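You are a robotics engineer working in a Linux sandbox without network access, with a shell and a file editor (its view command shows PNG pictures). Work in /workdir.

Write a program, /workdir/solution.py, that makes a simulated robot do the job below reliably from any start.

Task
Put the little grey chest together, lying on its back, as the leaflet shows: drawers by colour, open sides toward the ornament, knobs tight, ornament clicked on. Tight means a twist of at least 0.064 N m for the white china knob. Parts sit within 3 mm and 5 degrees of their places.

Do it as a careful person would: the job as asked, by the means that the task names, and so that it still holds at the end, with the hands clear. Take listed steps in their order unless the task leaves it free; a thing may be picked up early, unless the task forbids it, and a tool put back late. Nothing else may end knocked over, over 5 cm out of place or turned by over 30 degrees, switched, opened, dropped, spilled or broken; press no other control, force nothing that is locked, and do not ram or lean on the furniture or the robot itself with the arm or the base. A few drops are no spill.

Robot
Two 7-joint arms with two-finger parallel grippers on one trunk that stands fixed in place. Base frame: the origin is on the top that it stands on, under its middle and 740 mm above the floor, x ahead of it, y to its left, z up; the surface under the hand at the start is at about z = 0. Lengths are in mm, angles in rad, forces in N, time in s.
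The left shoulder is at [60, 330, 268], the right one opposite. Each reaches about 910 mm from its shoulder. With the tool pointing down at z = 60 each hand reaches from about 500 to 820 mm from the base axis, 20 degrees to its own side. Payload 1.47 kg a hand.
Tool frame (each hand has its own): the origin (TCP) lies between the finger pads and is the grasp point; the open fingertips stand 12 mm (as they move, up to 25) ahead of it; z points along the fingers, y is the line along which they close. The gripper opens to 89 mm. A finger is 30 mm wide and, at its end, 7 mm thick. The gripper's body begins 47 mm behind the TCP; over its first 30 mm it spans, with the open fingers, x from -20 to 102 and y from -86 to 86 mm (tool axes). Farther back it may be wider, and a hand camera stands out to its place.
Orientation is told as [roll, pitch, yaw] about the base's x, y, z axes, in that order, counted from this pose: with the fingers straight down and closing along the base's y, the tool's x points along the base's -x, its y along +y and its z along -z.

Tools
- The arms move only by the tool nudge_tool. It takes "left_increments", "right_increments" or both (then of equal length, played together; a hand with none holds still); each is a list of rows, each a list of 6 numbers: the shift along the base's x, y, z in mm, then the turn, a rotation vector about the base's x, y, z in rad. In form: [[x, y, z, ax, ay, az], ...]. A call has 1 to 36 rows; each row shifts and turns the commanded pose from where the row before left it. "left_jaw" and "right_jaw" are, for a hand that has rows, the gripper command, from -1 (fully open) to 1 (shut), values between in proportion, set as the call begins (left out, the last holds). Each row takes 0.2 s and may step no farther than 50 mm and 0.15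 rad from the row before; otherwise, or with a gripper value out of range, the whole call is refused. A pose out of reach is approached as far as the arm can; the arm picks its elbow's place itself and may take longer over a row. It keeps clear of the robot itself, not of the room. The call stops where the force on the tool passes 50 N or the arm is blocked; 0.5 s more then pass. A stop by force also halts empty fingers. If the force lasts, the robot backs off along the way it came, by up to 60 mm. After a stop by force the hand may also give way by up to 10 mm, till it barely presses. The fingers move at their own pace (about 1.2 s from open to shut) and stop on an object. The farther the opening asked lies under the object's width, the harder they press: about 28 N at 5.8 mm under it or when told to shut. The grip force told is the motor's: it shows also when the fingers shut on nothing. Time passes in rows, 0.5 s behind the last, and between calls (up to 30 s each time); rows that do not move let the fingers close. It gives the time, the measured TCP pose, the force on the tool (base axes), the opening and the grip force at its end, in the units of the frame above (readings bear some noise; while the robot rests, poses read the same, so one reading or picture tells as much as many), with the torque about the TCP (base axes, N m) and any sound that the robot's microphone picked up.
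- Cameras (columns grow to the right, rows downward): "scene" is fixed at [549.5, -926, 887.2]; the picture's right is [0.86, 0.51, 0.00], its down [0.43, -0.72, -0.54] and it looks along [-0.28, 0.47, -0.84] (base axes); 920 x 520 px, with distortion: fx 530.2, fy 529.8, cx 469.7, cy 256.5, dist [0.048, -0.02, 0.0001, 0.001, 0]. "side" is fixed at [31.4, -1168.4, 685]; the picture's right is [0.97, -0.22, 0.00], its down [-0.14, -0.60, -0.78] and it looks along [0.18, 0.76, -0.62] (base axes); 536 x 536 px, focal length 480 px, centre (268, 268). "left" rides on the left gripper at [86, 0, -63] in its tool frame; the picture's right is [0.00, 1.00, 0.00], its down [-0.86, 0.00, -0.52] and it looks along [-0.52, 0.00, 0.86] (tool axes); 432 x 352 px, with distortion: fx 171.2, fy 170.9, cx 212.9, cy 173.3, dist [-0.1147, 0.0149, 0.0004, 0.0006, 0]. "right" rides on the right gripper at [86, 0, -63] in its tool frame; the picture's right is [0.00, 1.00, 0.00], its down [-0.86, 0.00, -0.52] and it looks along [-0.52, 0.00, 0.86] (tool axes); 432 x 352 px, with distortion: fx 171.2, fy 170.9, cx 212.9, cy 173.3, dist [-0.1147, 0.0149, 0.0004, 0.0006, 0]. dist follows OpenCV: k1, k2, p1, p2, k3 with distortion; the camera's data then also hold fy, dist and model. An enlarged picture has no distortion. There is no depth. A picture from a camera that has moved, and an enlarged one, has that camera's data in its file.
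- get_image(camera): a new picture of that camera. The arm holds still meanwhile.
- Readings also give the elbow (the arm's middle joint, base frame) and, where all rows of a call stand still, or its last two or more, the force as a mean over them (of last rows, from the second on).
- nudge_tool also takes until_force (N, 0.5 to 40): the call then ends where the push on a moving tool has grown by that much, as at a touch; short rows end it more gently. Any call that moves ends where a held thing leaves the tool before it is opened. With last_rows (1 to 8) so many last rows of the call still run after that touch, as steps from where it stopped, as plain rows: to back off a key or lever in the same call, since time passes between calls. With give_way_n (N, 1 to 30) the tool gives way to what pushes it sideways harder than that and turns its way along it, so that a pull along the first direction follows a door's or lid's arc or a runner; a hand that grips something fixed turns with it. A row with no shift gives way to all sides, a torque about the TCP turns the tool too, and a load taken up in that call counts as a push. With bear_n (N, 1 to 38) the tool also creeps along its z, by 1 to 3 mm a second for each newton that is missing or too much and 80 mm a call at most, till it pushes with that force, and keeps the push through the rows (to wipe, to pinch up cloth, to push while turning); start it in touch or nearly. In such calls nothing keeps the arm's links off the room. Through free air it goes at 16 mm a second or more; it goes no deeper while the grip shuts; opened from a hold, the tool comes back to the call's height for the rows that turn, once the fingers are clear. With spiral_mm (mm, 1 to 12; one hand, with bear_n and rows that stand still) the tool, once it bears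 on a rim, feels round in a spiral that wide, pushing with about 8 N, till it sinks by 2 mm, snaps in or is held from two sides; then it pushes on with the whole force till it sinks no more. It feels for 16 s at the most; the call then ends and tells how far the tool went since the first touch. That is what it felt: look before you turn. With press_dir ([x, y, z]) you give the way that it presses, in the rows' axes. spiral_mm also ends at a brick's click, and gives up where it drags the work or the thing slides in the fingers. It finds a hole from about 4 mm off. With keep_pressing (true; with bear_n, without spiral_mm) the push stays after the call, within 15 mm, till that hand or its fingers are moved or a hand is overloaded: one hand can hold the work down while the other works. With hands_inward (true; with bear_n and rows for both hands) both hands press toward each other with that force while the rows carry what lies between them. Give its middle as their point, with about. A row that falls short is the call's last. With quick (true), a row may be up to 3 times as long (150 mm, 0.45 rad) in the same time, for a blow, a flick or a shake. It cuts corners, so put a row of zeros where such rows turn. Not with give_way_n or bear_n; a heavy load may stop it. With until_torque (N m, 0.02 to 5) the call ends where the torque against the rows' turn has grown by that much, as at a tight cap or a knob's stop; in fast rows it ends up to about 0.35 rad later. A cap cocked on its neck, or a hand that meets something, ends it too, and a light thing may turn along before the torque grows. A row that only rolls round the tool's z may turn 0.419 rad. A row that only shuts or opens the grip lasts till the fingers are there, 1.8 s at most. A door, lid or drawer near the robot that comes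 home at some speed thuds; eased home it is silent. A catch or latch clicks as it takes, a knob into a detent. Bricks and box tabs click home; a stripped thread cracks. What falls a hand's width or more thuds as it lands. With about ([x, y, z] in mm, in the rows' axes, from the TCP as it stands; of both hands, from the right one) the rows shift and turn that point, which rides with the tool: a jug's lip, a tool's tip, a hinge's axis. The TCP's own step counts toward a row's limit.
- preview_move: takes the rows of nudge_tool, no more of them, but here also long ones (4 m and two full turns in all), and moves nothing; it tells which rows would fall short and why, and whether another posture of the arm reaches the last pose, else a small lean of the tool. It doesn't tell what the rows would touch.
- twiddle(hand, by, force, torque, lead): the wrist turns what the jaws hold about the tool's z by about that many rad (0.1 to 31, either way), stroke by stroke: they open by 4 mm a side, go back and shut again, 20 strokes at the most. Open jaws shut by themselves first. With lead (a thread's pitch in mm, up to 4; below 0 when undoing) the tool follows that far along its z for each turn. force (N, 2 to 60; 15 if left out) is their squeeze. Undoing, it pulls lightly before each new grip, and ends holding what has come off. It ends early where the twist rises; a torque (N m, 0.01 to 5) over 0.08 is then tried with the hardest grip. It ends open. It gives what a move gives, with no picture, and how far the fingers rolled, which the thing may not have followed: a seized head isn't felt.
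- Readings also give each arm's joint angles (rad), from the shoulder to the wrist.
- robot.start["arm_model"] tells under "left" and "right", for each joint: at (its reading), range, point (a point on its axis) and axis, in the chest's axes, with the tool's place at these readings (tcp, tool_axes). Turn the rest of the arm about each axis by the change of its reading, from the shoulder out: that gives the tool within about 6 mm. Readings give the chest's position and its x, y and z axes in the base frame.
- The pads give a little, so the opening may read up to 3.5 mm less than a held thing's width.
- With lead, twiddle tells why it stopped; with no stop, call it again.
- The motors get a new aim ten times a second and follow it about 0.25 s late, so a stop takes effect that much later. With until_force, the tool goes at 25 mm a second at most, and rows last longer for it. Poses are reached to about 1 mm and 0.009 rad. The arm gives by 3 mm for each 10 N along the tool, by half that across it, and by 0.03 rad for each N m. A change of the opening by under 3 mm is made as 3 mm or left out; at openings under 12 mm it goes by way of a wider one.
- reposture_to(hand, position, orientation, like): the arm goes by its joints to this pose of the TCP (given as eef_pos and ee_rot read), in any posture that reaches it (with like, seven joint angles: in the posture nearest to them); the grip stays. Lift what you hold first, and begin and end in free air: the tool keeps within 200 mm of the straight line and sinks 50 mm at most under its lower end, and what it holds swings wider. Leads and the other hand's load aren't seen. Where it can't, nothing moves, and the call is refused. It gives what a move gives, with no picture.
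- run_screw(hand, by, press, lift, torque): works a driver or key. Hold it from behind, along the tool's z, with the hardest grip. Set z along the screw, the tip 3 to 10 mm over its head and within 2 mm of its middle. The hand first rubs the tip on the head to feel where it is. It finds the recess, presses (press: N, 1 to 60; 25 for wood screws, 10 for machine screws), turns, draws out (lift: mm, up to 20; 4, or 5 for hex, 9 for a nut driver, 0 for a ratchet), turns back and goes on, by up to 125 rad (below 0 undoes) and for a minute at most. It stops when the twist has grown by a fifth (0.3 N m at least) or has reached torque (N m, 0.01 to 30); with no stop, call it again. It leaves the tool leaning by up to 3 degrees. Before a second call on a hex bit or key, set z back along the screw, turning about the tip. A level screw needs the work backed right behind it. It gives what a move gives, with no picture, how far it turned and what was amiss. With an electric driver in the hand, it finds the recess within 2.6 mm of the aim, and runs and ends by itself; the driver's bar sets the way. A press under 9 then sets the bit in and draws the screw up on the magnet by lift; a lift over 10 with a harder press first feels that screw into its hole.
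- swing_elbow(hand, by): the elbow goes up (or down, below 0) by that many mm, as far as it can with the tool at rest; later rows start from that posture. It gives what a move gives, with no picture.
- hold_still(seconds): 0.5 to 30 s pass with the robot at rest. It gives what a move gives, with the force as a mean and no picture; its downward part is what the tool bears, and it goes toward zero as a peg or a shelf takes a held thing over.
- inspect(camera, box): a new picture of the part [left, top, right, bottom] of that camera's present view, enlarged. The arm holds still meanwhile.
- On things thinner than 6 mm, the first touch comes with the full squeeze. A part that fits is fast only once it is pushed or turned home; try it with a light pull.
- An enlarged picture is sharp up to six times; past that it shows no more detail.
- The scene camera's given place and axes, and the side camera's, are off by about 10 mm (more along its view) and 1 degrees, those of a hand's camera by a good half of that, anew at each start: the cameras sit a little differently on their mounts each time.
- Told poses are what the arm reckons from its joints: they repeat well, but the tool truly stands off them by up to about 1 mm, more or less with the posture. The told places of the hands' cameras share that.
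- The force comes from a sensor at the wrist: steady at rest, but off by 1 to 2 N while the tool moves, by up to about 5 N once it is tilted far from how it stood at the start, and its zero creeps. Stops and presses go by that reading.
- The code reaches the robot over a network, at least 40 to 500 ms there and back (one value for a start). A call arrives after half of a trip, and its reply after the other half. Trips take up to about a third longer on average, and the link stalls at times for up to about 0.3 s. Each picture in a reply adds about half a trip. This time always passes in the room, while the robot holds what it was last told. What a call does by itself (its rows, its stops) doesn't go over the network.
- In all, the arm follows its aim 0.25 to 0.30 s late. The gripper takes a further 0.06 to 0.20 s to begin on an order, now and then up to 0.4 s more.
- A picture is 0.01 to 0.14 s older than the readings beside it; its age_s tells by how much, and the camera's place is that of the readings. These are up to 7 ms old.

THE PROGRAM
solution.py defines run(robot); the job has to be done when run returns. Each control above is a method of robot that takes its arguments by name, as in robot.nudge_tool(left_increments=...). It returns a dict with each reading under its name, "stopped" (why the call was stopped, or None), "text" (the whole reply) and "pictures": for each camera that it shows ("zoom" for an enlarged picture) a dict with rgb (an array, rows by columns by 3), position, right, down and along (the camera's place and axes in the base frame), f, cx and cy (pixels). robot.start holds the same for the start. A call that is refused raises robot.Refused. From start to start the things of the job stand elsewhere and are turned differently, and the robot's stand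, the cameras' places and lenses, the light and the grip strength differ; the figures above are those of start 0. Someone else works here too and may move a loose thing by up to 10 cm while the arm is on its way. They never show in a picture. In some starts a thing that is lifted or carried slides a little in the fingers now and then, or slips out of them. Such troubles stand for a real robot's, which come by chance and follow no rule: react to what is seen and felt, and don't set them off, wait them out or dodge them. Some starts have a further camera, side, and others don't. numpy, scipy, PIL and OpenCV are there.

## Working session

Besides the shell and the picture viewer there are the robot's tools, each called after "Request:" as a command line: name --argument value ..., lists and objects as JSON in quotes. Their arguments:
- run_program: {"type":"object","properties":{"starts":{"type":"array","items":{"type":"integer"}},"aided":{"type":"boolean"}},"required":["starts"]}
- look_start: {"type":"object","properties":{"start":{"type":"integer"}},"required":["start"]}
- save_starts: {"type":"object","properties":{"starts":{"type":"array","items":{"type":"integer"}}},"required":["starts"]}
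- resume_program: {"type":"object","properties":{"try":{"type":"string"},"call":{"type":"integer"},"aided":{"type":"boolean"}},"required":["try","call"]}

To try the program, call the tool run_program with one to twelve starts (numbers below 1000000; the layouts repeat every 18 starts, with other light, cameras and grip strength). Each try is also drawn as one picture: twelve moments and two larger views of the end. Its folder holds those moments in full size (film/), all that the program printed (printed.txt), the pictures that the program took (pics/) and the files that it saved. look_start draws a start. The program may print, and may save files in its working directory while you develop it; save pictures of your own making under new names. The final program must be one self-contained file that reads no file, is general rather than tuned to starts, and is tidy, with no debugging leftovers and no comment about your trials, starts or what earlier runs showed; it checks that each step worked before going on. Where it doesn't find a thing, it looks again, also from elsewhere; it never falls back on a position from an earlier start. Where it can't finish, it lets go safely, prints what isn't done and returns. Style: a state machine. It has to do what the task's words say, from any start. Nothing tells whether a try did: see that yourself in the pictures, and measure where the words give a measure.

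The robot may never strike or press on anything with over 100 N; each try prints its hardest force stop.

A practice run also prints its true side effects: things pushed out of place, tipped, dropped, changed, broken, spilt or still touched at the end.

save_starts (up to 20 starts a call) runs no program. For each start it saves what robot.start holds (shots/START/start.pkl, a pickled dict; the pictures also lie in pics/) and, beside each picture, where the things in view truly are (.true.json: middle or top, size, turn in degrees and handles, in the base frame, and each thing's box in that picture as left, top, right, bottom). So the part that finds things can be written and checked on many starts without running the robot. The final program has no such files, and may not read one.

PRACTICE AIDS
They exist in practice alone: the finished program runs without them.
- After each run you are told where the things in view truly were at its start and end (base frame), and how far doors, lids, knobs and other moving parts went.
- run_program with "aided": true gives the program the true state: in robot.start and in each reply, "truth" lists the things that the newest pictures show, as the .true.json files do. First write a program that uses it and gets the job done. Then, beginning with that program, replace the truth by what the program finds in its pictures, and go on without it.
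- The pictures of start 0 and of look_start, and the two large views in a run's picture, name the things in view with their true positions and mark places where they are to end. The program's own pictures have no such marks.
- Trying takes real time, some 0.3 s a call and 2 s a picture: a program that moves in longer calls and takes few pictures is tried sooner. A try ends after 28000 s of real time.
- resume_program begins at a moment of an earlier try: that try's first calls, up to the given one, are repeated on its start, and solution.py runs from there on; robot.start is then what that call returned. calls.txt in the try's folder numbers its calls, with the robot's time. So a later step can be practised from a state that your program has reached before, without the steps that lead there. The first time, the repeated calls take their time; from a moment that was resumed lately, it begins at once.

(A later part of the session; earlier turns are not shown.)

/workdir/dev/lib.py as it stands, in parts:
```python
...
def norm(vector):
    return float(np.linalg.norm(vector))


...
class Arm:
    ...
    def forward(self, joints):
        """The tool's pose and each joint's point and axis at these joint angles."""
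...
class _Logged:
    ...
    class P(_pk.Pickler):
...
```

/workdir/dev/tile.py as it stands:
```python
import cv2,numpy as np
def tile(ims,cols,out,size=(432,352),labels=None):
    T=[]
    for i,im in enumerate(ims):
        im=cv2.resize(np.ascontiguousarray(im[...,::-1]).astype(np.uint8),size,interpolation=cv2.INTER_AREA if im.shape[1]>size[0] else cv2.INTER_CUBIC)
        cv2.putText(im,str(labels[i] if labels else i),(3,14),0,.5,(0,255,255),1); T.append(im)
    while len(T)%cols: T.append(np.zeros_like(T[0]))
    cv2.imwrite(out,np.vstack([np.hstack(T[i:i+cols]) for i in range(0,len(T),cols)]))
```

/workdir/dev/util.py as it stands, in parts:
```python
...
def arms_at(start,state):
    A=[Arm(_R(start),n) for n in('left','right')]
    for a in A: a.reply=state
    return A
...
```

```bash
cd /workdir; grep -v "NEXT\|seen\|grip" runs/018_start46/notes.txt | cut -c1-170 | sed -n '1,400p' | grep -v "CARRY\|AIM\|CHECK\|INSERT" | head -150
```

```text
[0s n0 c0 r0] SURVEY 
   chest [0.539 0.474 0.264] [0.823 0.449]
   mount left 7 0.83 0.77 [ 6.36  1.32 14.36] [-6.7 -0.6  5.4] [310.19  32.18   0.01]
   mount right 7 0.84 0.78 [ 0.14  0.62 13.91] [ 7.7 -3.8  5.1] [310.95  29.46  -0.  ]
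[114s n49 c49 r155] PICK long divider
   errand right [ 0.32 -0.3   0.    2.31  0.    1.13  1.99] 20 28 False
   chest 0.93 161 [ 0.131 -0.204 -0.051 -0.001 -0.    -0.002]
   held 0.98 107 [-0.678  0.13  -1.153 -0.    -0.006  0.003]
   held 0.98 302 [-0.657  0.065 -1.334  0.    -0.003  0.004]
   chest 0.97 669 [-0.416  0.651  0.848 -0.003 -0.     0.002]
   aimed [-0.2  0.2  2.1  2.9 -3.2 -3. ] [ 0.2  0.3 -0.7] [-0.05  0.02  0.01]
   first True [ 0.4 -0.1 -4.7  2.9 -3.2 -3. ] [ 0.   0.1 -0.6] [-0.02  0.    0.  ]
   down [  0.5   0.3 -46.3   2.9  -3.2  -3. ] [-0.2 -0.1 -0.4] [ 0.02 -0.01  0.01] False
   press None -1.44 [-0.1  0.2  0.4] []
[196s n76 c76 r224] PICK right short divider
   errand right [ 0.37 -0.43  0.    2.42  0.    1.15 -1.1 ] 20 28 False
   chest 0.9 254 [ 0.43  -0.539  0.029  0.    -0.     0.001]
   held 0.92 61 [ 1.238 -0.389 -1.341  0.002 -0.007  0.001]
   held 0.97 216 [ 1.69  -0.189 -1.806  0.004 -0.007  0.004]
   chest 0.95 929 [-0.464  0.824  0.254 -0.001 -0.001  0.002]
   aimed [-0.  -0.4  2.8  3.9 -2.9 -0.6] [-0.3  0.  -0.4] [ 0.01 -0.05 -0.01]
   first True [ 0.3 -0.4 -4.7  1.9 -2.9 -0.6] [ 0.   0.8 -0.1] [ 0.04  0.02 -0.04]
   down [  0.1  -0.6 -46.6   3.9  -4.9  -0.6] [-1.1  1.4  0.5] [ 0.    0.   -0.06] False
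   press None -1.04 [-0.5  0.3  0.6] []
[249s n102 c102 r279] PICK left short divider
   errand right [ 0.42 -0.56  0.    2.52  0.    1.18 -1.05] 28 28 False
   chest 0.93 277 [ 0.247 -0.745  0.503 -0.    -0.    -0.003]
   held 0.95 61 [ 0.478 -0.295 -0.046  0.002 -0.007  0.   ]
   held 0.96 222 [ 0.997 -0.364 -0.647  0.004 -0.008  0.003]
   chest 0.9 989 [ 0.061  0.436  0.567 -0.003 -0.001  0.001]
   aimed [0.1 0.4 2.4 0.6 0.7 5.2] [-0.2  0.2 -0.1] [-0.04 -0.04 -0.01]
   first True [ 0.2 -0.2 -3.7 -1.4 -1.3  3.2] [0.  1.1 0.1] [ 0.02  0.01 -0.05]
   down [ -0.   -0.5 -48.   -1.4  -2.3   1.2] [-0.6  2.1  0.7] [ 0.09  0.01 -0.12] False
   press None -1.34 [0.  0.  0.7] []
[305s n133 c133 r338] PICK green drawer
   errand left [-0.05 -0.52  0.    2.49  0.    1.17  0.82] 28 28 False
   chest 0.89 194 [-0.777  2.328  0.027 -0.     0.    -0.003]
   held 0.83 159 [ 0.095  0.368 -0.385 -0.    -0.006  0.   ]
   held 0.85 430 [ 0.756  0.399 -0.477 -0.001  0.005  0.001]
   chest 0.93 507 [ 0.025 -0.515  0.558  0.001  0.001  0.001]
   aimed [-0.3 -0.   2.4  1.6  1.8 -5.6] [ 0.3  0.  -0.1] [-0.01  0.05 -0.01]
   first True [-0.2  0.3 -3.6  1.6  1.8 -5.6] [ 0.4 -0.2 -0.2] [0.02 0.07 0.01]
   down [ -0.2   0.3 -49.9   1.6   1.8  -5.6] [ 0.1  0.  -0.1] [ 0.    0.01 -0.01] False
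   press None -0.25 [-0.1  0.1  1.1] []
[370s n165 c165 r407] PICK yellow drawer
   errand right [ 1.44 -0.02 -0.    2.04  0.    1.13 -1.11] 28 28 False
   chest 0.93 352 [ 0.871 -2.58   0.323 -0.001 -0.    -0.   ]
   held 0.93 108 [ 1.686 -0.044 -0.697  0.002 -0.005  0.   ]
   held 0.92 298 [ 1.154 -0.168 -0.926  0.003 -0.007  0.001]
   chest 0.93 925 [-0.355  0.842  0.78  -0.002 -0.     0.002]
   aimed [0.2 0.1 2.9 0.2 4.2 2.2] [-0.1  0.4 -0.3] [-0.05 -0.03  0.  ]
   first True [-0.5  0.4 -4.7  0.2  4.2  2.2] [-0.1  0.6 -0.2] [-0.07 -0.02  0.  ]
   down [ -0.7  -0.2 -50.4   0.2   4.2   3.2] [ 0.1  0.6 -0.4] [-0.1  0.   0. ] False
   press None -0.75 [-0.2  0.5  0.7] []
[433s n194 c194 r473] PICK pink drawer
   errand left [ 0.33 -0.28 -0.    2.29  0.    1.13 -2.7 ] 27 28 False
   chest 0.91 357 [-0.192  1.841 -0.017  0.    -0.    -0.002]
   held 0.94 109 [ 0.101  0.417 -0.016 -0.    -0.005 -0.001]
   held 0.94 298 [ 0.429  0.7    0.438 -0.001 -0.004 -0.001]
   chest 0.92 843 [-0.068  0.32   0.7    0.001 -0.002  0.   ]
   aimed [ 0.1 -0.1  1.6 -0.7 -2.1 -3. ] [ 0.   0.  -0.3] [-0.01  0.    0.  ]
   first True [ 0.3 -0.  -4.6 -0.7 -2.1 -3. ] [ 0.2 -0.2 -0.5] [ 0.02  0.04 -0.01]
   down [  0.2  -0.  -50.1  -0.7  -2.1  -3. ] [ 0.1 -0.2 -0.2] [ 0.02  0.01 -0.01] False
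   press None -0.35 [0.  0.  0.6] []
[492s n222 c222 r532] PICK purple drawer
   errand right [ 1.12  0.47 -0.    1.37  0.    1.3  -0.86] 28 28 False
   chest 0.94 223 [ 0.493 -2.633 -0.438 -0.001  0.     0.001]
   held 0.89 112 [ 1.635 -0.088 -0.445  0.001 -0.01  -0.001]
   held 0.89 299 [ 1.409 -0.253 -0.781  0.001 -0.01  -0.001]
   chest 0.95 626 [-0.076  0.746 -0.346 -0.002  0.001  0.001]
   aimed [ 0.  -0.4  2.5 -5.  -0.6  3.5] [-0.2  1.1  0.1] [-0.19 -0.04  0.  ]
   first True [ 0.  -0.3 -4.  -4.  -0.6  3.5] [-0.2  0.9 -0.3] [-0.13 -0.04  0.  ]
   down [ -0.3  -0.3 -50.3  -5.   -0.6   3.5] [ 0.2  0.7 -0.2] [-0.12  0.02 -0.01] False
   press None -0.75 [-0.5  0.9  0.7] []
[554s n251 c251 r591] PICK blue drawer
   errand left [ 0.12 -0.88  0.    2.7   0.    1.33 -1.85] 28 28 False
   chest 0.92 408 [-0.578  1.422 -0.164  0.001 -0.     0.001]
   held 0.92 160 [ 0.651  0.104 -0.811 -0.002 -0.007  0.001]
   held 0.87 432 [ 1.137  0.469 -0.826 -0.002  0.004  0.001]
   chest 0.92 900 [0.027 0.007 0.317 0.002 0.002 0.001]
   aimed [ 0.2  0.4  2.7  3.8  0.5 -1.6] [ 0.2 -0.2 -0.2] [0.03 0.03 0.  ]
   first True [ 0.2  0.2 -5.1  3.8  0.5 -1.6] [ 0.1 -0.1 -0.1] [ 0.01  0.   -0.01]
   down [ -0.1  -0.1 -50.8   3.8   0.5  -1.6] [ 0.4 -0.1 -0.3] [ 0.01  0.02 -0.01] False
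   press None -0.65 [-0.2  0.2  0.6] []
[618s n283 c283 r652] PICK teal drawer
   errand left [ 0.07  0.   -0.01  2.    0.    1.14 -1.71] -3 28 False
   chest 0.88 229 [-0.128  0.301  0.08   0.     0.    -0.005]
   held 0.93 108 [ 0.066  0.416  0.307  0.    -0.005 -0.001]
   held 0.92 301 [ 0.047  0.362 -0.152 -0.001 -0.003 -0.001]
   chest 0.9 656 [ 0.237  0.286  0.739  0.    -0.001  0.002]
   aimed [ 0.1 -0.3  2.7 -1.  -1.2  4.2] [ 0.1  0.1 -0.4] [-0.02  0.02 -0.01]
   first True [ 0.2 -0.3 -4.  -1.  -1.2  4.2] [ 0.3  0.  -0.1] [-0.01  0.05 -0.01]
   down [  0.4   0.1 -49.3  -1.   -1.2   4.2] [ 0.1 -0.2 -0.5] [ 0.03  0.03 -0.01] False
   press None -0.25 [-0.2  0.4  0.8] []
[676s n312 c312 r710] PICK green drawer's knob
   errand left [1.29 0.03 0.02 1.98 0.   1.14 2.88] 28 28 False
   chest 0.93 484 [ 0.072 -0.575 -0.086  0.001  0.001 -0.   ]
   held 0.89 32 [-0.517  0.073  0.645 -0.    -0.     0.   ]
   held 0.9 122 [-0.046  0.106 -0.156 -0.    -0.003 -0.   ]
   chest 0.88 748 [ 0.325  0.187  0.426 -0.    -0.     0.002]
   drawer 0.85 133 [ 0.056 -0.105  0.096 -0.     0.    -0.003]
   aimed [-0.3  0.3  1.7 -0.6 -2.3  0.9] [0.1 0.2 0. ] [-0.03  0.02 -0.01]
   first True [ 0.2 -0.3 -3.3 -0.6 -0.3  0.9] [-0.2  0.7  2.6] [ 0.    0.08 -0.01]
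   down [ 0.2 -0.4 -3.3 -0.6 -0.3  0.9] [0.  0.3 0.9] [-0.04  0.05 -0.02] True
[723s n336 c336 r757] TIGHTEN green drawer's knob
   twiddle [   -0.7     0.5    -3.8    -4.5     6.4 -2004.3] 2.007 2 None
   twiddle [   -0.3     0.5    -5.7    -7.1     8.6 -2577.3] 12.008 5 None
   twiddle [   -0.2     0.1    -7.8   -11.1    -6.5 -2580.3] 12.008 5 None
   twiddle [   -1.3     0.2   -10.    -14.7     5.2 -2444.3] 11.798 6 the twist at the wrist rose to the torque asked for
   press None -0.34 [-0.2  0.3  0.8] []
[882s n346 c346 r917] PICK yellow drawer's knob
   errand left [ 1.27 -0.21  0.    2.23  0.    1.12  0.75] 28 28 False
   chest 0.78 396 [-0.625  0.087  0.138 -0.    -0.     0.001]
   held 0.83 32 [-0.693 -0.091 -0.015  0.     0.003 -0.   ]
   held 0.89 108 [-0.187  0.49  -1.356 -0.001  0.001 -0.   ]
   chest 0.77 1109 [-0.157 -0.355  0.745  0.002  0.002 -0.002]
   drawer 0.84 166 [ 0.073 -0.149 -0.046 -0.     0.    -0.001]
   aimed [-0.3 -0.2  2.4  0.6 -1.4 -4.6] [-0.1  0.2  0.2] [-0.04 -0.01  0.  ]
   first False [ 0.1 -0.3 -2.9  0.1 -2.3 -4.6] [-0.2 -0.1  0.7] [-0.01 -0.04 -0.01]
[921s n368 c368 r957] TIGHTEN yellow drawer's knob
   twiddle [    0.5     0.8    -3.1    -1.4     6.8 -2004.6] 2.007 2 None
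   twiddle [    0.6     1.9    -5.2    -3.8   -10.4 -2580.6] 12.008 5 None
   twiddle [    1.      2.     -6.4   -13.3     1.6 -2578.5] 12.008 5 None
   twiddle [   -1.      0.8    -7.8     7.8    11.6 -1448.5] 11.345 6 the twist at the wrist rose to the torque asked for
   press None -0.34 [0.3 0.1 0.4] []
[1081s n378 c378 r1144] PICK pink drawer's knob
   errand left [1.25 0.61 0.   1.17 0.   1.37 1.76] 28 28 False
!!! pick: left hand would fall short: row 1, 2 (row 1: the arm would meet the other arm; short by 83.0 mm and 0.0 rad; no clear posture reaches the last pose from here; i
[1092s n383 c383 r1154] RECOVER pink drawer's knob
[1092s n383 c383 r1154] PICK pink drawer's knob
   errand left [1.25 0.61 0.   1.17 0.   1.37 1.24] 28 28 False
!!! pick: left hand would fall short: row 1, 2 (row 1: the arm would meet the other arm; short by 84.0 mm and 0.0 rad; no clear posture reaches the last pose from here; i
[1096s n386 c386 r1158] RECOVER pink drawer's knob
[1096s n386 c386 r1158] PICK pink drawer's knob
   errand left [1.25 0.61 0.   1.17 0.   1.37 0.72] 28 28 False
!!! pick: left hand would fall short: row 1, 2 (row 1: the arm would meet the other arm; short by 39.0 mm and 0.0 rad; no clear posture reaches the last pose from here; i
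[1100s n389 c389 r1162] RECOVER pink drawer's knob
[1100s n389 c389 r1162] PICK pink drawer's knob
   errand left [1.25 0.61 0.   1.17 0.   1.37 2.29] 28 28 False
!!! pick: left hand would fall short: row 1, 2 (row 1: the arm would meet the other arm; short by 57.0 mm and 0.0 rad; no clear posture reaches the last pose from here; i
[1106s n392 c392 r1167] RECOVER pink drawer's knob
[1106s n392 c392 r1167] FINISH pink drawer's knob
```

```bash
cd /workdir && cut -c1-170 runs/018_start42/notes.txt; grep -A40 "CARRY pink" runs/018_start38/notes.txt | cut -c1-170; grep -h "first\|press\|wiggle" runs/018_start{38,53}/notes.txt | cut -c1-150
```

```text
[0s n0 c0 r0] SURVEY 
   chest [0.592 0.528 0.291] [0.809 0.662]
   mount right 9 0.85 0.75 [ 4.67 -1.76 -1.96] [ 0.3  9.3 -3.8] [ 319.14 -401.09   -0.  ]
   refused it found no way there; nothing moved
   refused it found no way there; nothing moved
   refused it found no way there; nothing moved
   mount left 4 0.87 0.83 [ 6.32  0.3  -3.71] [ 0.6 -1.8 -3.3] [ 320.32 -400.09   -0.02]
[79s n49 c46 r119] NEXT 
[79s n49 c46 r119] PICK long divider
   errand right [-0.69  0.18 -0.    1.79  0.    1.18  0.79] 20 28 False
   seen 1.0 126 [ 0.74  -0.86  -0.146  0.    -0.005 -0.   ]
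   grip 5.9 0.98 [-0.16 -0.35  0.04] [-0.6 -0.3  0.5]
[134s n64 c61 r153] CARRY long divider
   chest 0.93 147 [-1.083 -0.768 -0.364 -0.     0.    -0.   ]
[136s n67 c64 r156] AIM long divider
   held 0.68 115 [ 0.268  1.845  5.785 -0.003 -0.021 -0.001]
   held 0.94 365 [ 3.133  1.758 -0.582  0.005  0.039  0.003]
   chest 0.96 620 [ 0.201 -0.389  0.287 -0.001  0.003  0.002]
   held 0.92 132 [ 4.516  1.504 -3.794  0.009  0.022  0.002]
   held 0.91 382 [ 2.588  1.517 -4.792  0.008 -0.003 -0.   ]
   chest 0.96 662 [-0.171  0.153  0.38  -0.001  0.003 -0.001]
[142s n75 c72 r166] INSERT long divider
   aimed [ 0.1 -0.1  3.6  4.  -7.8 -0.8] [ 0.2 -1.2  4.1] [0.08 0.23 0.04]
   first False [-0.7  0.1 -0.5  2.   1.2 -0.8] [-0.2 -0.3  0.1] [ 0.05 -0.03  0.  ]
[149s n80 c77 r174] AIM long divider
   held 0.92 127 [ 1.17   1.799 -3.823  0.008 -0.025 -0.001]
   held 0.89 374 [-0.157  1.817 -6.236  0.007 -0.063  0.   ]
   chest 0.95 628 [ 0.291 -0.162  0.351 -0.001  0.003  0.   ]
[150s n85 c82 r178] INSERT long divider
   aimed [ 0.1 -0.2  4.4  0.5 -1.8  3.1] [-0.1  0.1  4.4] [ 0.22  0.29 -0.08]
   first True [-1.9  0.7 -2.6  2.4  3.2  4. ] [2.  0.1 5.3] [ 0.19  0.22 -0.08]
   down [ -4.2   1.  -33.5   6.4  12.3   4.7] [-0.8 -0.6  1. ] [ 0.09 -0.13  0.02] True
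   wiggle [ -6.3   0.8 -33.7   5.4  17.3   8.7] [ 0.9 -0.7  5.5]
[166s n91 c88 r198] AIM long divider
   held 0.73 126 [-2.528  1.624  1.218  0.007 -0.117  0.001]
   held 0.77 331 [-7.906  1.613 -2.204  0.006 -0.207  0.003]
   chest 0.95 565 [-0.046 -0.168  0.417 -0.001  0.002  0.001]
   held 0.88 118 [-10.271   1.495  -2.362   0.006  -0.238   0.004]
   held 0.94 311 [-16.882   1.388  -3.022   0.007  -0.324   0.006]
   chest 0.94 518 [ 0.336  0.017  0.218 -0.001  0.002 -0.   ]
   held 0.94 114 [-16.582   1.376  -3.151   0.005  -0.324   0.007]
   held 0.91 311 [-17.157   1.532  -3.429   0.006  -0.329   0.007]
   chest 0.95 488 [ 0.038 -0.109  0.289 -0.     0.002 -0.   ]
[171s n106 c103 r214] INSERT long divider
   aimed [ 0.2  1.1  2.2 -0.   2.  -2.9] [-0.4 -0.6 -0.1] [ 0.08 -0.06  0.03]
   first True [ 0.   0.8 -3.6 -0.   2.  -2.9] [-0.1 -0.6 -0.3] [ 0.08 -0.02  0.03]
   down [ -1.8   2.  -34.3  -0.   -2.   -3.9] [ 0.2 -0.4  0.6] [ 0.12 -0.02  0.  ] True
   wiggle [ -2.5   1.1 -38.4   1.9  -6.    2.4] [0.3 0.2 4.5]
[189s n115 c112 r233] CHECK long divider
   press None 33.16 [-0.1 -0.7  0.9] []
   press 15 36.76 [-6.3  0.1 11.6] []
!!! check: the top of the long divider is 37 mm off its level
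[200s n122 c119 r248] RECOVER long divider
[200s n122 c119 r248] FINISH long divider
!!! finish: the right hand fell short: out of reach
[446s n251 c248 r522] CARRY pink drawer
   refused it found no way there; nothing moved
   refused it found no way there; nothing moved
   refused it found no way there; nothing moved
!!! carry: the left arm finds no way across
[450s n256 c250 r529] RECOVER pink drawer
[450s n256 c250 r529] FINISH pink drawer
   refused it found no way there; nothing moved
   refused it found no way there; nothing moved
   first True [ 0.1  0.1 -3.4 -2.7 -0.3 -3. ] [ 0.1  0.1 -0.1] [0.01 0.01 0.01]
   press None -1.54 [0.1 0.2 1.2] []
   first True [ 0.1  0.5 -4.4  3.   1.2  1.5] [ 0.4 -0.2  0.2] [0.02 0.02 0.01]
   press None -1.34 [ 0.2 -0.8  1.1] []
   first False [ 0.7 -0.1 -2.1 -0.6 -4.  -0.2] [0.8 2.3 1.8] [ 0.11 -0.01  0.03]
   first False [ 0.9  0.  -2.4 -4.4 -1.7 -0.4] [0.5 1.4 0.9] [ 0.08 -0.02  0.03]
   first False [ 0.6  0.7 -0.8  3.6  1.2  0.1] [0.2 0.2 0.9] [0.04 0.02 0.01]
   first False [ 1.3 -0.3 -2.8 -1.4 -3.1 -1.6] [-0.3  0.7  1. ] [ 0.06  0.04 -0.03]
   first True [ 1.7  0.1 -3.8  2.6  0.2  3. ] [-0.1  0.4  0.6] [ 0.09  0.04 -0.02]
   press None -1.24 [ 0.2 -0.5  1.5] []
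   first True [ 0.1  0.  -4.8 -0.3 -3.3 -3.2] [-0.2  0.1 -0.3] [-0.04 -0.01  0.01]
   press None -0.15 [-0.5  0.   0.4] []
   first True [-0.1 -0.1 -5.1  4.1 -0.5  3.2] [-0.1 -0.1 -0.7] [ 0.01 -0.01  0.01]
   press None -0.35 [0.  0.2 0.5] []
   first True [-0.2  0.3 -4.  -1.5 -1.3 -0.7] [ 0.1  0.2 -0.3] [-0.02  0.02  0.  ]
   press None -0.14 [-0.2  0.1  1. ] []
   first True [-0.4 -0.  -3.   2.6  4.6  0.1] [ 0.2 -0.2  0. ] [ 0.03  0.03 -0.01]
   press None -0.24 [0.  0.2 0.9] []
   first True [-0.4  0.2 -4.1 -2.9  0.5 -1. ] [0.2 0.  0.5] [0.01 0.03 0.  ]
   press None -0.14 [0.3 0.  1.1] []
   first True [ 0.3 -0.3 -5.  -1.3 -4.2  1.7] [ 0.   0.  -0.2] [-0.02 -0.03  0.  ]
   press None -0.05 [-0.3  0.1  0.6] []
   first True [-0.2  0.4 -5.2 -0.   1.6  0.4] [0.3 0.5 0.2] [-0.07  0.06 -0.01]
   press None 0.15 [-0.1  0.4  0.7] []
   first True [ 0.3  0.3 -4.  -0.3  0.4 -2.2] [-0.4 -0.5 -0.4] [ 0.07 -0.09  0.  ]
   press None -0.15 [-1.1 -0.1  0.7] []
   first True [ 0.3 -0.7 -3.7  0.1 -0.6  1.4] [-0.6 -0.2 -0.8] [ 0.02 -0.11  0.01]
   press None -0.15 [-0.4 -0.1  0.3] []
```

```bash
cd /workdir/dev && OMP_NUM_THREADS=1 python t13.py 018_start38 018_start42 018_start53 018_start46 | grep REF; python calls.py 018_start38 248 260 q | cut -c1-250; grep -A25 "PICK blue" ../runs/018_start53/notes.txt | cut -c1-120
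```

```text
start38 45 r REF dev 1 sink 0 other 55 [ 1.16  0.5   0.02  1.42 -0.01  1.22  0.  ] [ 1.21  0.42  0.    1.55  0.    1.17 -1.46] [266. 221. 206.]  
start38 47 r REF dev 31 sink 0 other 54 [ 1.15 -0.51  0.01  2.19  0.01  1.45 -0.01] [ 1.21  0.42  0.    1.55  0.    1.17 -1.46] [266. 221. 206.]  
start38 49 r REF dev 31 sink 0 other 50 [ 1.21 -0.5   0.    2.19  0.    1.45 -1.46] [ 1.21  0.42  0.    1.55  0.    1.17 -1.46] [266. 221. 206.]  
start38 254 l REF dev 81 sink 0 other 303 [ 0.78 -0.59 -0.38  2.31  1.36  0.09  0.79] [ 1.79 -0.7  -0.79  2.42  2.65 -1.29 -0.28] [243. 227. 240.]  
start38 255 l REF dev 74 sink 0 other 414 [ 0.78 -0.59 -0.38  2.31  1.36  0.09  0.79] [ 1.88 -1.96 -0.51  3.01  1.36 -1.35  0.23] [380. 249. 340.]  
start38 256 l REF dev 67 sink 5 other 303 [ 0.78 -0.59 -0.38  2.31  1.36  0.09  0.79] [ 2.02 -0.66 -0.87  2.04  2.65 -1.57 -0.3 ] [278. 207. 340.]  
start38 257 l REF dev 74 sink 0 other 414 [ 0.78 -0.59 -0.38  2.31  1.36  0.09  0.79] [ 1.88 -1.96 -0.51  3.01  1.36 -1.35  0.23] [380. 249. 340.]  
start38 258 l REF dev 74 sink 0 other 414 [ 0.78 -0.59 -0.38  2.31  1.36  0.09  0.79] [ 1.88 -1.96 -0.51  3.01  1.36 -1.35  0.23] [380. 249. 340.]  
start42 39 l REF dev 55 sink 0 other 50 [ 1.19 -0.5   0.03  2.19  0.02  1.45 -0.01] [ 1.23  0.73  0.    1.01  0.    1.41 -0.  ] [ 281. -293.  226.]  
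start42 41 l REF dev 55 sink 0 other 51 [ 1.16 -0.51  0.06  2.19  0.03  1.45 -0.03] [ 1.23  0.73  0.    1.01  0.    1.41 -0.  ] [ 281. -293.  226.]  
start42 43 l REF dev 55 sink 0 other 50 [ 1.19 -0.5   0.03  2.19  0.01  1.45 -0.01] [ 1.23  0.73  0.    1.01  0.    1.41 -0.  ] [ 281. -293.  226.]  
start53 260 r REF dev 41 sink 0 other 42 [ 1.21 -0.5   0.03  2.19  0.01  1.45 -0.08] [ 1.25  0.57  0.    1.23  0.    1.35 -0.07] [260. 266. 240.]  
start53 262 r REF dev 42 sink 0 other 43 [ 1.18 -0.5   0.06  2.19  0.03  1.45 -0.1 ] [ 1.25  0.57  0.    1.23  0.    1.35 -0.07] [260. 266. 240.]  
start53 264 r REF dev 41 sink 0 other 42 [ 1.21 -0.5   0.03  2.19  0.01  1.45 -0.08] [ 1.25  0.57  0.    1.23  0.    1.35 -0.07] [260. 266. 240.]  
start53 279 r REF dev 24 sink 10 other 50 [-1.07  0.64  2.56  2.18 -0.33  1.52  0.28] [ 0.91  0.62  0.52  1.22 -0.3   1.38  0.09] [260. 266. 240.]  
start53 281 r REF dev 26 sink 12 other 50 [-1.03  0.66  2.53  2.17 -0.35  1.53  0.31] [ 0.91  0.62  0.52  1.22 -0.3   1.38  0.09] [260. 266. 240.]  
start53 283 r REF dev 24 sink 10 other 50 [-1.07  0.64  2.56  2.18 -0.34  1.52  0.29] [ 0.91  0.62  0.52  1.22 -0.3   1.38  0.09] [260. 266. 240.]  
248 nudge_t l 9r [  0.2    0.07 -32.1 ][1 0 0] until_force=6 -> t440.0 [457.1, 410.0, 78.1] [-0.002, -0.002, -1.047] F[-0.4, 0.1, -0.2] T[-0.03, -0.05, 0.0] w72.6 q[-0.19  0.05 -0.01  2.47  0.    0.62  1.89] left joints allow a turn about the tool's 
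249 nudge_t l 1r [0. 0. 0.][0 0 0] left_jaw=1.0 -> t442.1 [457.1, 410.2, 78.0] [0.002, 0.0, -1.047] F[-0.3, 0.2, 0.0] T[-0.04, -0.02, 0.0] w56.2 q[-0.19  0.05 -0.01  2.47  0.    0.62  1.9 ] left joints allow a turn about the tool's z of: [4.887, -1.0
250 nudge_t l 7r [ 0.    0.   85.04][0 0 0]  -> t444.2 [456.7, 410.1, 162.8] [0.002, 0.0, -1.047] F[-0.4, 0.0, -0.5] T[0.0, -0.05, 0.0] w56.2 q[-0.18 -0.13 -0.01  2.39 -0.    0.88  1.9 ] left joints allow a turn about the tool's z of: [5.061, -1.222]
251 nudge_t l 4r [-0.83  0.36 77.03][0 0 0]  -> t445.7 [455.8, 409.9, 240.0] [0.003, 0.0, -1.047] F[-0.4, 0.1, -0.6] T[-0.01, -0.05, 0.0] w56.2 q[-0.19 -0.23 -0.01  2.25 -0.    1.12  1.9 ] left joints allow a turn about the tool's z of: [5.061, -1.22
252 repostu l to [383. 395. 340.] like [-0.19 -0.5  -0.01  2.19 -0.    1.45  1.9 ] -> t447.0 [383.3, 394.3, 340.1] [0.003, 0.0, -1.047] F[-0.6, -0.1, -0.2] T[0.02, -0.07, 0.0] w56.2 q[-0.19 -0.51 -0.    2.2  -0.    1.45  1.9 ] 
253 repostu l to [546. 207. 512.] like [ 0.8  -0.6  -0.39  2.31  1.32  0.08  0.81] -> t449.6 [546.0, 206.8, 512.3] [1.33, -0.784, -1.988] F[-0.1, 0.1, -0.6] T[0.0, 0.0, -0.01] w56.2 q[ 0.78 -0.6  -0.38  2.31  1.36  0.09  0.78] 
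254 repostu l to [243. 227. 240.] like [ 1.79 -0.7  -0.79  2.42  2.65 -1.29 -0.28] REFUSED it found no way there; nothing moved
255 repostu l to [380. 249. 340.] like [ 1.88 -1.96 -0.51  3.01  1.36 -1.35  0.23] REFUSED it found no way there; nothing moved
256 repostu l to [278. 207. 340.] like [ 2.02 -0.66 -0.87  2.04  2.65 -1.57 -0.3 ] REFUSED it found no way there; nothing moved
257 repostu l to [380. 249. 340.] like [ 1.88 -1.96 -0.51  3.01  1.36 -1.35  0.23] REFUSED it found no way there; nothing moved
258 repostu l to [380. 249. 340.] like [ 1.88 -1.96 -0.51  3.01  1.36 -1.35  0.23] REFUSED it found no way there; nothing moved
259 repostu l to [390. 421. 579.] like [-0.26 -0.63 -0.24  1.82  0.46  1.47  0.67] -> t453.9 [390.0, 421.2, 579.1] [0.754, 0.004, -2.049] F[0.0, 0.4, -0.6] T[-0.04, 0.0, -0.04] w56.2 q[-0.26 -0.63 -0.24  1.82  0.46  1.47  0.67] 
260 repostu l to [ 11. 707. 330.] like [-1.7  -0.34 -0.    2.09  0.    1.39  0.  ] -> t456.5 [10.5, 706.6, 329.6] [0.002, -0.004, -1.438] F[-0.4, -0.2, -0.4] T[0.04, -0.04, 0.01] w56.2 q[-1.65 -0.33 -0.04  2.09 -0.01  1.39  0.02] 
[536s n253 c253 r591] PICK blue drawer
   errand right [ 1.25  0.57  0.    1.23  0.    1.35 -0.07] 14 28 False
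   refused it found no way there; nothing moved
   refused it found no way there; nothing moved
   refused it found no way there; nothing moved
!!! pick: the right arm finds no way across
[555s n264 c261 r605] RECOVER blue drawer
[555s n264 c261 r605] NEXT blue drawer
[555s n264 c261 r605] PICK blue drawer
   errand left [ 1.59 -0.7  -0.79  2.42  2.65 -1.29 -0.74] 12 28 False
!!! pick: left hand would fall short: row 2 (row 2: the arm would meet the robot's body; short by 32.0 mm and 0.0 rad; n
[569s n270 c267 r615] RECOVER blue drawer
[569s n270 c267 r615] NEXT blue drawer
[569s n270 c267 r615] PICK blue drawer
   errand left [ 1.59 -0.7  -0.79  2.42  2.65 -1.29  2.4 ] 12 28 False
!!! pick: left hand would fall short: row 2 (row 2: the arm would meet the robot's body; short by 32.0 mm and 0.0 rad; n
[575s n273 c270 r620] RECOVER blue drawer
[575s n273 c270 r620] NEXT blue drawer
[575s n273 c270 r620] PICK blue drawer
   errand right [ 0.91  0.62  0.52  1.22 -0.3   1.38  0.09] -3 28 False
   refused it found no way there; nothing moved
   refused it found no way there; nothing moved
   refused it found no way there; nothing moved
!!! pick: the right arm finds no way across
[591s n283 c277 r630] RECOVER blue drawer
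[591s n283 c277 r630] FINISH blue drawer
```

View /workdir/runs/018_start46/film.png

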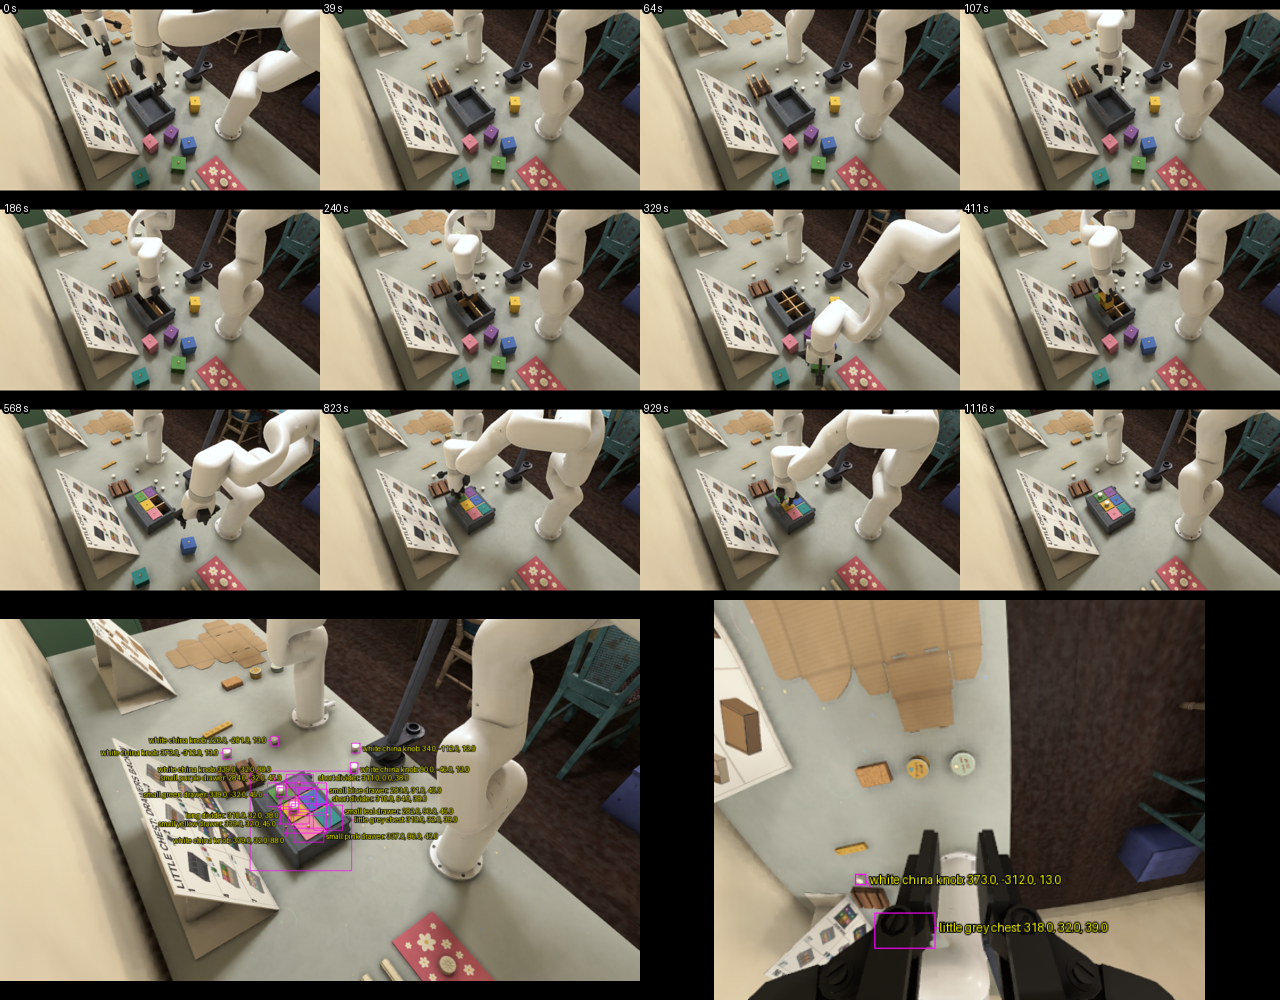

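```bash
cd /workdir/dev && cat > t13.py <<'EOF'
from util import *
np.set_printoptions(suppress=True,linewidth=220,precision=2)
import sys
seen=set()
for run in sys.argv[1:]:
    st=None
    for l in open(f'/workdir/runs/{run}/log.jsonl'):
        d=json.loads(l); r=d['reply']
        if d['name']=='start': start=r; st=r; continue
        if d['name']=='reposture_to':
            A={a.name:a for a in arms_at(start,st)}; k=d['kw']; a=A[k['hand']]; o=[x for x in A.values() if x is not a][0]
            q0=a.joints; q1=np.array(k['like']); S=np.linspace(0,1,30)
            F=[a.forward(q0+(q1-q0)*s)[0] for s in S]; P=np.array([f[:3,3] for f in F])
            u=P[-1]-P[0]; t=np.clip((P-P[0])@u/max(u@u,1e-6),0,1); dev=np.linalg.norm(P-P[0]-t[:,None]*u,axis=1).max()
            dev2=np.linalg.norm(P-P[0]-S[:,None]*u,axis=1).max()
            tilt=np.arccos(np.clip([-f[2,2] for f in F],-1,1))
            ref='refused' in r; load=a.width<88 and r.get(a.name+'_gripper_force',st[a.name+'_gripper_force'])>5
            key=(tuple(q0.round(1)),tuple(q1.round(1)))
            if (ref or tilt.max()>.3) and key not in seen:
                seen.add(key)
                print(run[-2:],d['n'],a.name[0],'REF' if ref else 'ok ','L' if load else '-',f'dev {dev:.0f} {dev2:.0f} tilt {tilt[0]:.2f} {tilt.max():.2f} {tilt[-1]:.2f} dt {r.get("clock",st["clock"])-st["clock"]:.1f}',q0,q1,P[-1].round())
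        if 'left_eef_pos' in r and d['name']!='preview_move': st=r
EOF
OMP_NUM_THREADS=1 python t13.py 016_start46 017_start46 018_start38 018_start53 018_start46
```

```text
46 220 l ok  - dev 275 314 tilt 0.00 1.26 0.00 dt 4.1 [ 0.8  -0.04  0.12  2.07  0.01  1.11  0.92] [ 2.54 -0.7  -0.78  2.42  2.65 -1.29 -1.7 ] [124. 130. 240.]
46 239 l REF L dev 272 305 tilt 0.00 1.24 0.00 dt 0.0 [ 2.52 -0.67 -0.78  2.42  2.67 -1.28 -1.74] [ 0.82 -0.21  0.    2.23  0.    1.12  0.83] [338.  32. 240.]
46 241 l REF L dev 338 338 tilt 0.00 1.41 0.00 dt 0.0 [ 2.71 -0.62 -0.87  2.03  2.68 -1.55 -1.78] [ 0.82 -0.21  0.    2.23  0.    1.12  0.83] [338.  32. 240.]
46 242 l REF L dev 346 354 tilt 0.00 1.55 0.00 dt 0.0 [ 2.71 -0.62 -0.87  2.03  2.68 -1.55 -1.78] [ 0.82 -0.5   0.    2.19  0.    1.45  0.83] [285.  89. 340.]
46 243 l REF L dev 192 192 tilt 0.00 1.43 1.43 dt 0.0 [ 2.71 -0.62 -0.87  2.03  2.68 -1.55 -1.78] [ 0.36 -0.59 -0.45  2.21  1.52 -0.23 -0.54] [521. 542. 532.]
46 244 l REF L dev 256 256 tilt 0.00 1.27 1.27 dt 0.0 [ 2.71 -0.62 -0.87  2.03  2.68 -1.55 -1.78] [ 0.03 -0.64 -0.64  2.43  1.27 -0.02 -1.11] [415. 687. 416.]
46 245 l REF L dev 255 255 tilt 0.00 1.86 1.86 dt 0.0 [ 2.71 -0.62 -0.87  2.03  2.68 -1.55 -1.78] [ 0.49 -1.13 -0.6   2.34  1.21  0.3  -0.64] [424. 481. 642.]
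46 2 l REF L dev 58 74 tilt 0.00 1.24 1.24 dt 0.0 [ 2.52 -0.67 -0.78  2.42  2.67 -1.28 -1.74] [ 1.67 -0.44 -0.39  2.32  1.33 -0.08 -0.45] [ 309. -135.  440.]
46 3 l ok  L dev 38 39 tilt 0.00 1.07 1.07 dt 2.9 [ 2.52 -0.67 -0.78  2.42  2.67 -1.28 -1.74] [ 1.96 -0.52 -0.52  2.36  1.79 -0.49 -0.89] [303. -79. 374.]
46 4 l REF L dev 94 169 tilt 1.07 1.24 0.00 dt 0.0 [ 1.9  -0.5  -0.49  2.34  1.84 -0.46 -0.93] [ 0.82 -0.21  0.    2.23  0.    1.12  0.83] [339.  31. 240.]
46 5 l ok  L dev 3 4 tilt 1.07 1.22 1.22 dt 1.9 [ 1.9  -0.5  -0.49  2.34  1.84 -0.46 -0.93] [ 1.79 -0.47 -0.44  2.34  1.52 -0.25 -0.63] [ 313. -116.  422.]
46 6 l REF L dev 61 121 tilt 1.22 1.23 0.00 dt 0.0 [ 1.71 -0.46 -0.39  2.34  1.51 -0.22 -0.61] [ 0.82 -0.21  0.    2.23  0.    1.12  0.83] [339.  31. 240.]
46 7 l ok  L dev 2 3 tilt 1.22 1.24 1.23 dt 2.5 [ 1.71 -0.46 -0.39  2.34  1.51 -0.22 -0.61] [ 1.62 -0.43 -0.37  2.32  1.25 -0.01 -0.38] [ 306. -142.  442.]
46 8 l ok  L dev 54 85 tilt 1.23 1.23 0.00 dt 2.5 [ 1.56 -0.42 -0.32  2.31  1.27  0.02 -0.38] [ 0.82 -0.21  0.    2.23  0.    1.12  0.83] [339.  31. 240.]
46 9 l REF L dev 271 305 tilt 0.00 1.24 0.00 dt 0.0 [ 0.84 -0.21 -0.02  2.23 -0.01  1.12  0.83] [ 2.52 -0.67 -0.78  2.42  2.67 -1.28 -1.74] [123. 130. 240.]
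38 45 r REF - dev 1 1 tilt 0.00 0.00 0.00 dt 0.0 [ 1.16  0.5   0.02  1.42 -0.01  1.22  0.  ] [ 1.21  0.42  0.    1.55  0.    1.17 -1.46] [266. 221. 206.]
38 47 r REF - dev 31 32 tilt 0.00 0.00 0.00 dt 0.0 [ 1.15 -0.51  0.01  2.19  0.01  1.45 -0.01] [ 1.21  0.42  0.    1.55  0.    1.17 -1.46] [266. 221. 206.]
38 49 r REF - dev 31 31 tilt 0.00 0.00 0.00 dt 0.0 [ 1.21 -0.5   0.    2.19  0.    1.45 -1.46] [ 1.21  0.42  0.    1.55  0.    1.17 -1.46] [266. 221. 206.]
38 213 l ok  - dev 132 135 tilt 0.01 1.27 1.27 dt 2.3 [ 0.32 -0.59 -0.02  2.55 -0.    1.17 -1.26] [ 0.27 -0.64 -0.4   2.49  1.32 -0.06 -1.73] [515. 486. 428.]
38 214 l ok  - dev 135 136 tilt 1.27 1.27 0.00 dt 2.4 [ 0.29 -0.65 -0.42  2.5   1.28 -0.07 -1.7 ] [ 0.22 -0.7  -0.79  2.42  2.65 -1.29 -2.2 ] [162. 513. 240.]
38 240 l ok  - dev 86 97 tilt 0.00 1.38 1.38 dt 2.5 [ 1.72 -0.55 -0.94  2.31  2.68 -1.22 -0.54] [ 0.76 -0.53 -0.47  2.25  1.34  0.12  0.68] [577. 252. 503.]
38 241 l ok  - dev 47 97 tilt 1.38 1.38 0.00 dt 2.5 [ 0.73 -0.52 -0.45  2.25  1.35  0.13  0.68] [-0.2  -0.5   0.    2.19  0.    1.45  1.89] [383. 396. 340.]
38 253 l ok  L dev 40 100 tilt 0.00 1.40 1.40 dt 2.6 [-0.19 -0.51 -0.    2.2  -0.    1.45  1.9 ] [ 0.8  -0.6  -0.39  2.31  1.32  0.08  0.81] [546. 207. 512.]
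38 254 l REF L dev 81 92 tilt 1.40 1.40 0.00 dt 0.0 [ 0.78 -0.59 -0.38  2.31  1.36  0.09  0.79] [ 1.79 -0.7  -0.79  2.42  2.65 -1.29 -0.28] [243. 227. 240.]
38 255 l REF L dev 74 80 tilt 1.40 1.56 1.40 dt 0.0 [ 0.78 -0.59 -0.38  2.31  1.36  0.09  0.79] [ 1.88 -1.96 -0.51  3.01  1.36 -1.35  0.23] [380. 249. 340.]
38 256 l REF L dev 67 93 tilt 1.40 1.42 0.00 dt 0.0 [ 0.78 -0.59 -0.38  2.31  1.36  0.09  0.79] [ 2.02 -0.66 -0.87  2.04  2.65 -1.57 -0.3 ] [278. 207. 340.]
38 259 l ok  L dev 76 80 tilt 1.40 1.44 0.75 dt 4.3 [ 0.78 -0.59 -0.38  2.31  1.36  0.09  0.79] [-0.26 -0.63 -0.24  1.82  0.46  1.47  0.67] [390. 421. 579.]
38 260 l ok  L dev 107 107 tilt 0.75 0.75 0.00 dt 2.6 [-0.26 -0.63 -0.24  1.82  0.46  1.47  0.67] [-1.7  -0.34 -0.    2.09  0.    1.39  0.  ] [ 11. 707. 330.]
53 260 r REF - dev 41 42 tilt 0.00 0.01 0.00 dt 0.0 [ 1.21 -0.5   0.03  2.19  0.01  1.45 -0.08] [ 1.25  0.57  0.    1.23  0.    1.35 -0.07] [260. 266. 240.]
53 262 r REF - dev 42 42 tilt 0.00 0.01 0.00 dt 0.0 [ 1.18 -0.5   0.06  2.19  0.03  1.45 -0.1 ] [ 1.25  0.57  0.    1.23  0.    1.35 -0.07] [260. 266. 240.]
53 268 l ok  - dev 90 125 tilt 0.00 1.37 1.37 dt 2.9 [-1.64 -0.33 -0.05  2.08 -0.02  1.39  0.02] [-0.03 -0.51 -0.42  2.25  1.32  0.05 -0.36] [489. 630. 506.]
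53 269 l ok  - dev 114 118 tilt 1.37 1.37 0.00 dt 2.9 [-0.01 -0.52 -0.43  2.25  1.33  0.04 -0.38] [ 1.59 -0.7  -0.79  2.42  2.65 -1.29 -0.74] [260. 266. 240.]
53 275 l ok  - dev 111 116 tilt 0.00 1.35 1.35 dt 2.9 [ 1.5  -0.64 -0.75  2.41  2.7  -1.26  2.32] [-0.1  -0.49 -0.38  2.25  1.35  0.07  1.16] [485. 639. 499.]
53 276 l ok  - dev 87 123 tilt 1.35 1.35 0.00 dt 3.6 [-0.11 -0.49 -0.37  2.25  1.36  0.07  1.16] [-1.7  -0.34 -0.    2.09  0.    1.39  0.  ] [ 11. 707. 330.]
53 277 r ok  - dev 108 108 tilt 0.01 0.48 0.48 dt 2.5 [-1.65 -0.34 -0.05  2.09 -0.01  1.39  0.01] [-1.4   0.14  1.28  2.13 -0.15  1.45  0.13] [ 399. -395.  173.]
53 278 r ok  - dev 100 100 tilt 0.48 0.48 0.00 dt 2.7 [-1.32  0.11  1.2   2.14 -0.14  1.45  0.11] [-1.14  0.62  2.61  2.18 -0.3   1.51  0.24] [165. -17. 340.]
53 279 r REF - dev 24 28 tilt 0.00 0.32 0.00 dt 0.0 [-1.07  0.64  2.56  2.18 -0.33  1.52  0.28] [ 0.91  0.62  0.52  1.22 -0.3   1.38  0.09] [260. 266. 240.]
53 281 r REF - dev 26 31 tilt 0.00 0.31 0.00 dt 0.0 [-1.03  0.66  2.53  2.17 -0.35  1.53  0.31] [ 0.91  0.62  0.52  1.22 -0.3   1.38  0.09] [260. 266. 240.]
53 284 r ok  - dev 98 98 tilt 0.00 0.48 0.48 dt 2.8 [-1.07  0.64  2.56  2.18 -0.34  1.52  0.29] [-1.38  0.15  1.28  2.13 -0.17  1.46  0.14] [ 399. -392.  172.]
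53 285 r ok  - dev 108 108 tilt 0.49 0.49 0.00 dt 2.4 [-1.32  0.13  1.2   2.13 -0.15  1.46  0.12] [-1.7  -0.34 -0.    2.09  0.    1.39  0.  ] [  11. -707.  330.]
```

```bash
cd /workdir/dev && python - <<'EOF'
import cv2,glob
from tile import tile
fs=sorted(glob.glob('/workdir/shots/*/pics/000_side.png'),key=lambda f:int(f.split('/')[3]))
print(len(fs))
tile([cv2.imread(f)[...,::-1] for f in fs[:8]],4,'/workdir/v/a.png',(440,440),[f.split('/')[3] for f in fs[:8]])
EOF
```

```text
18
```

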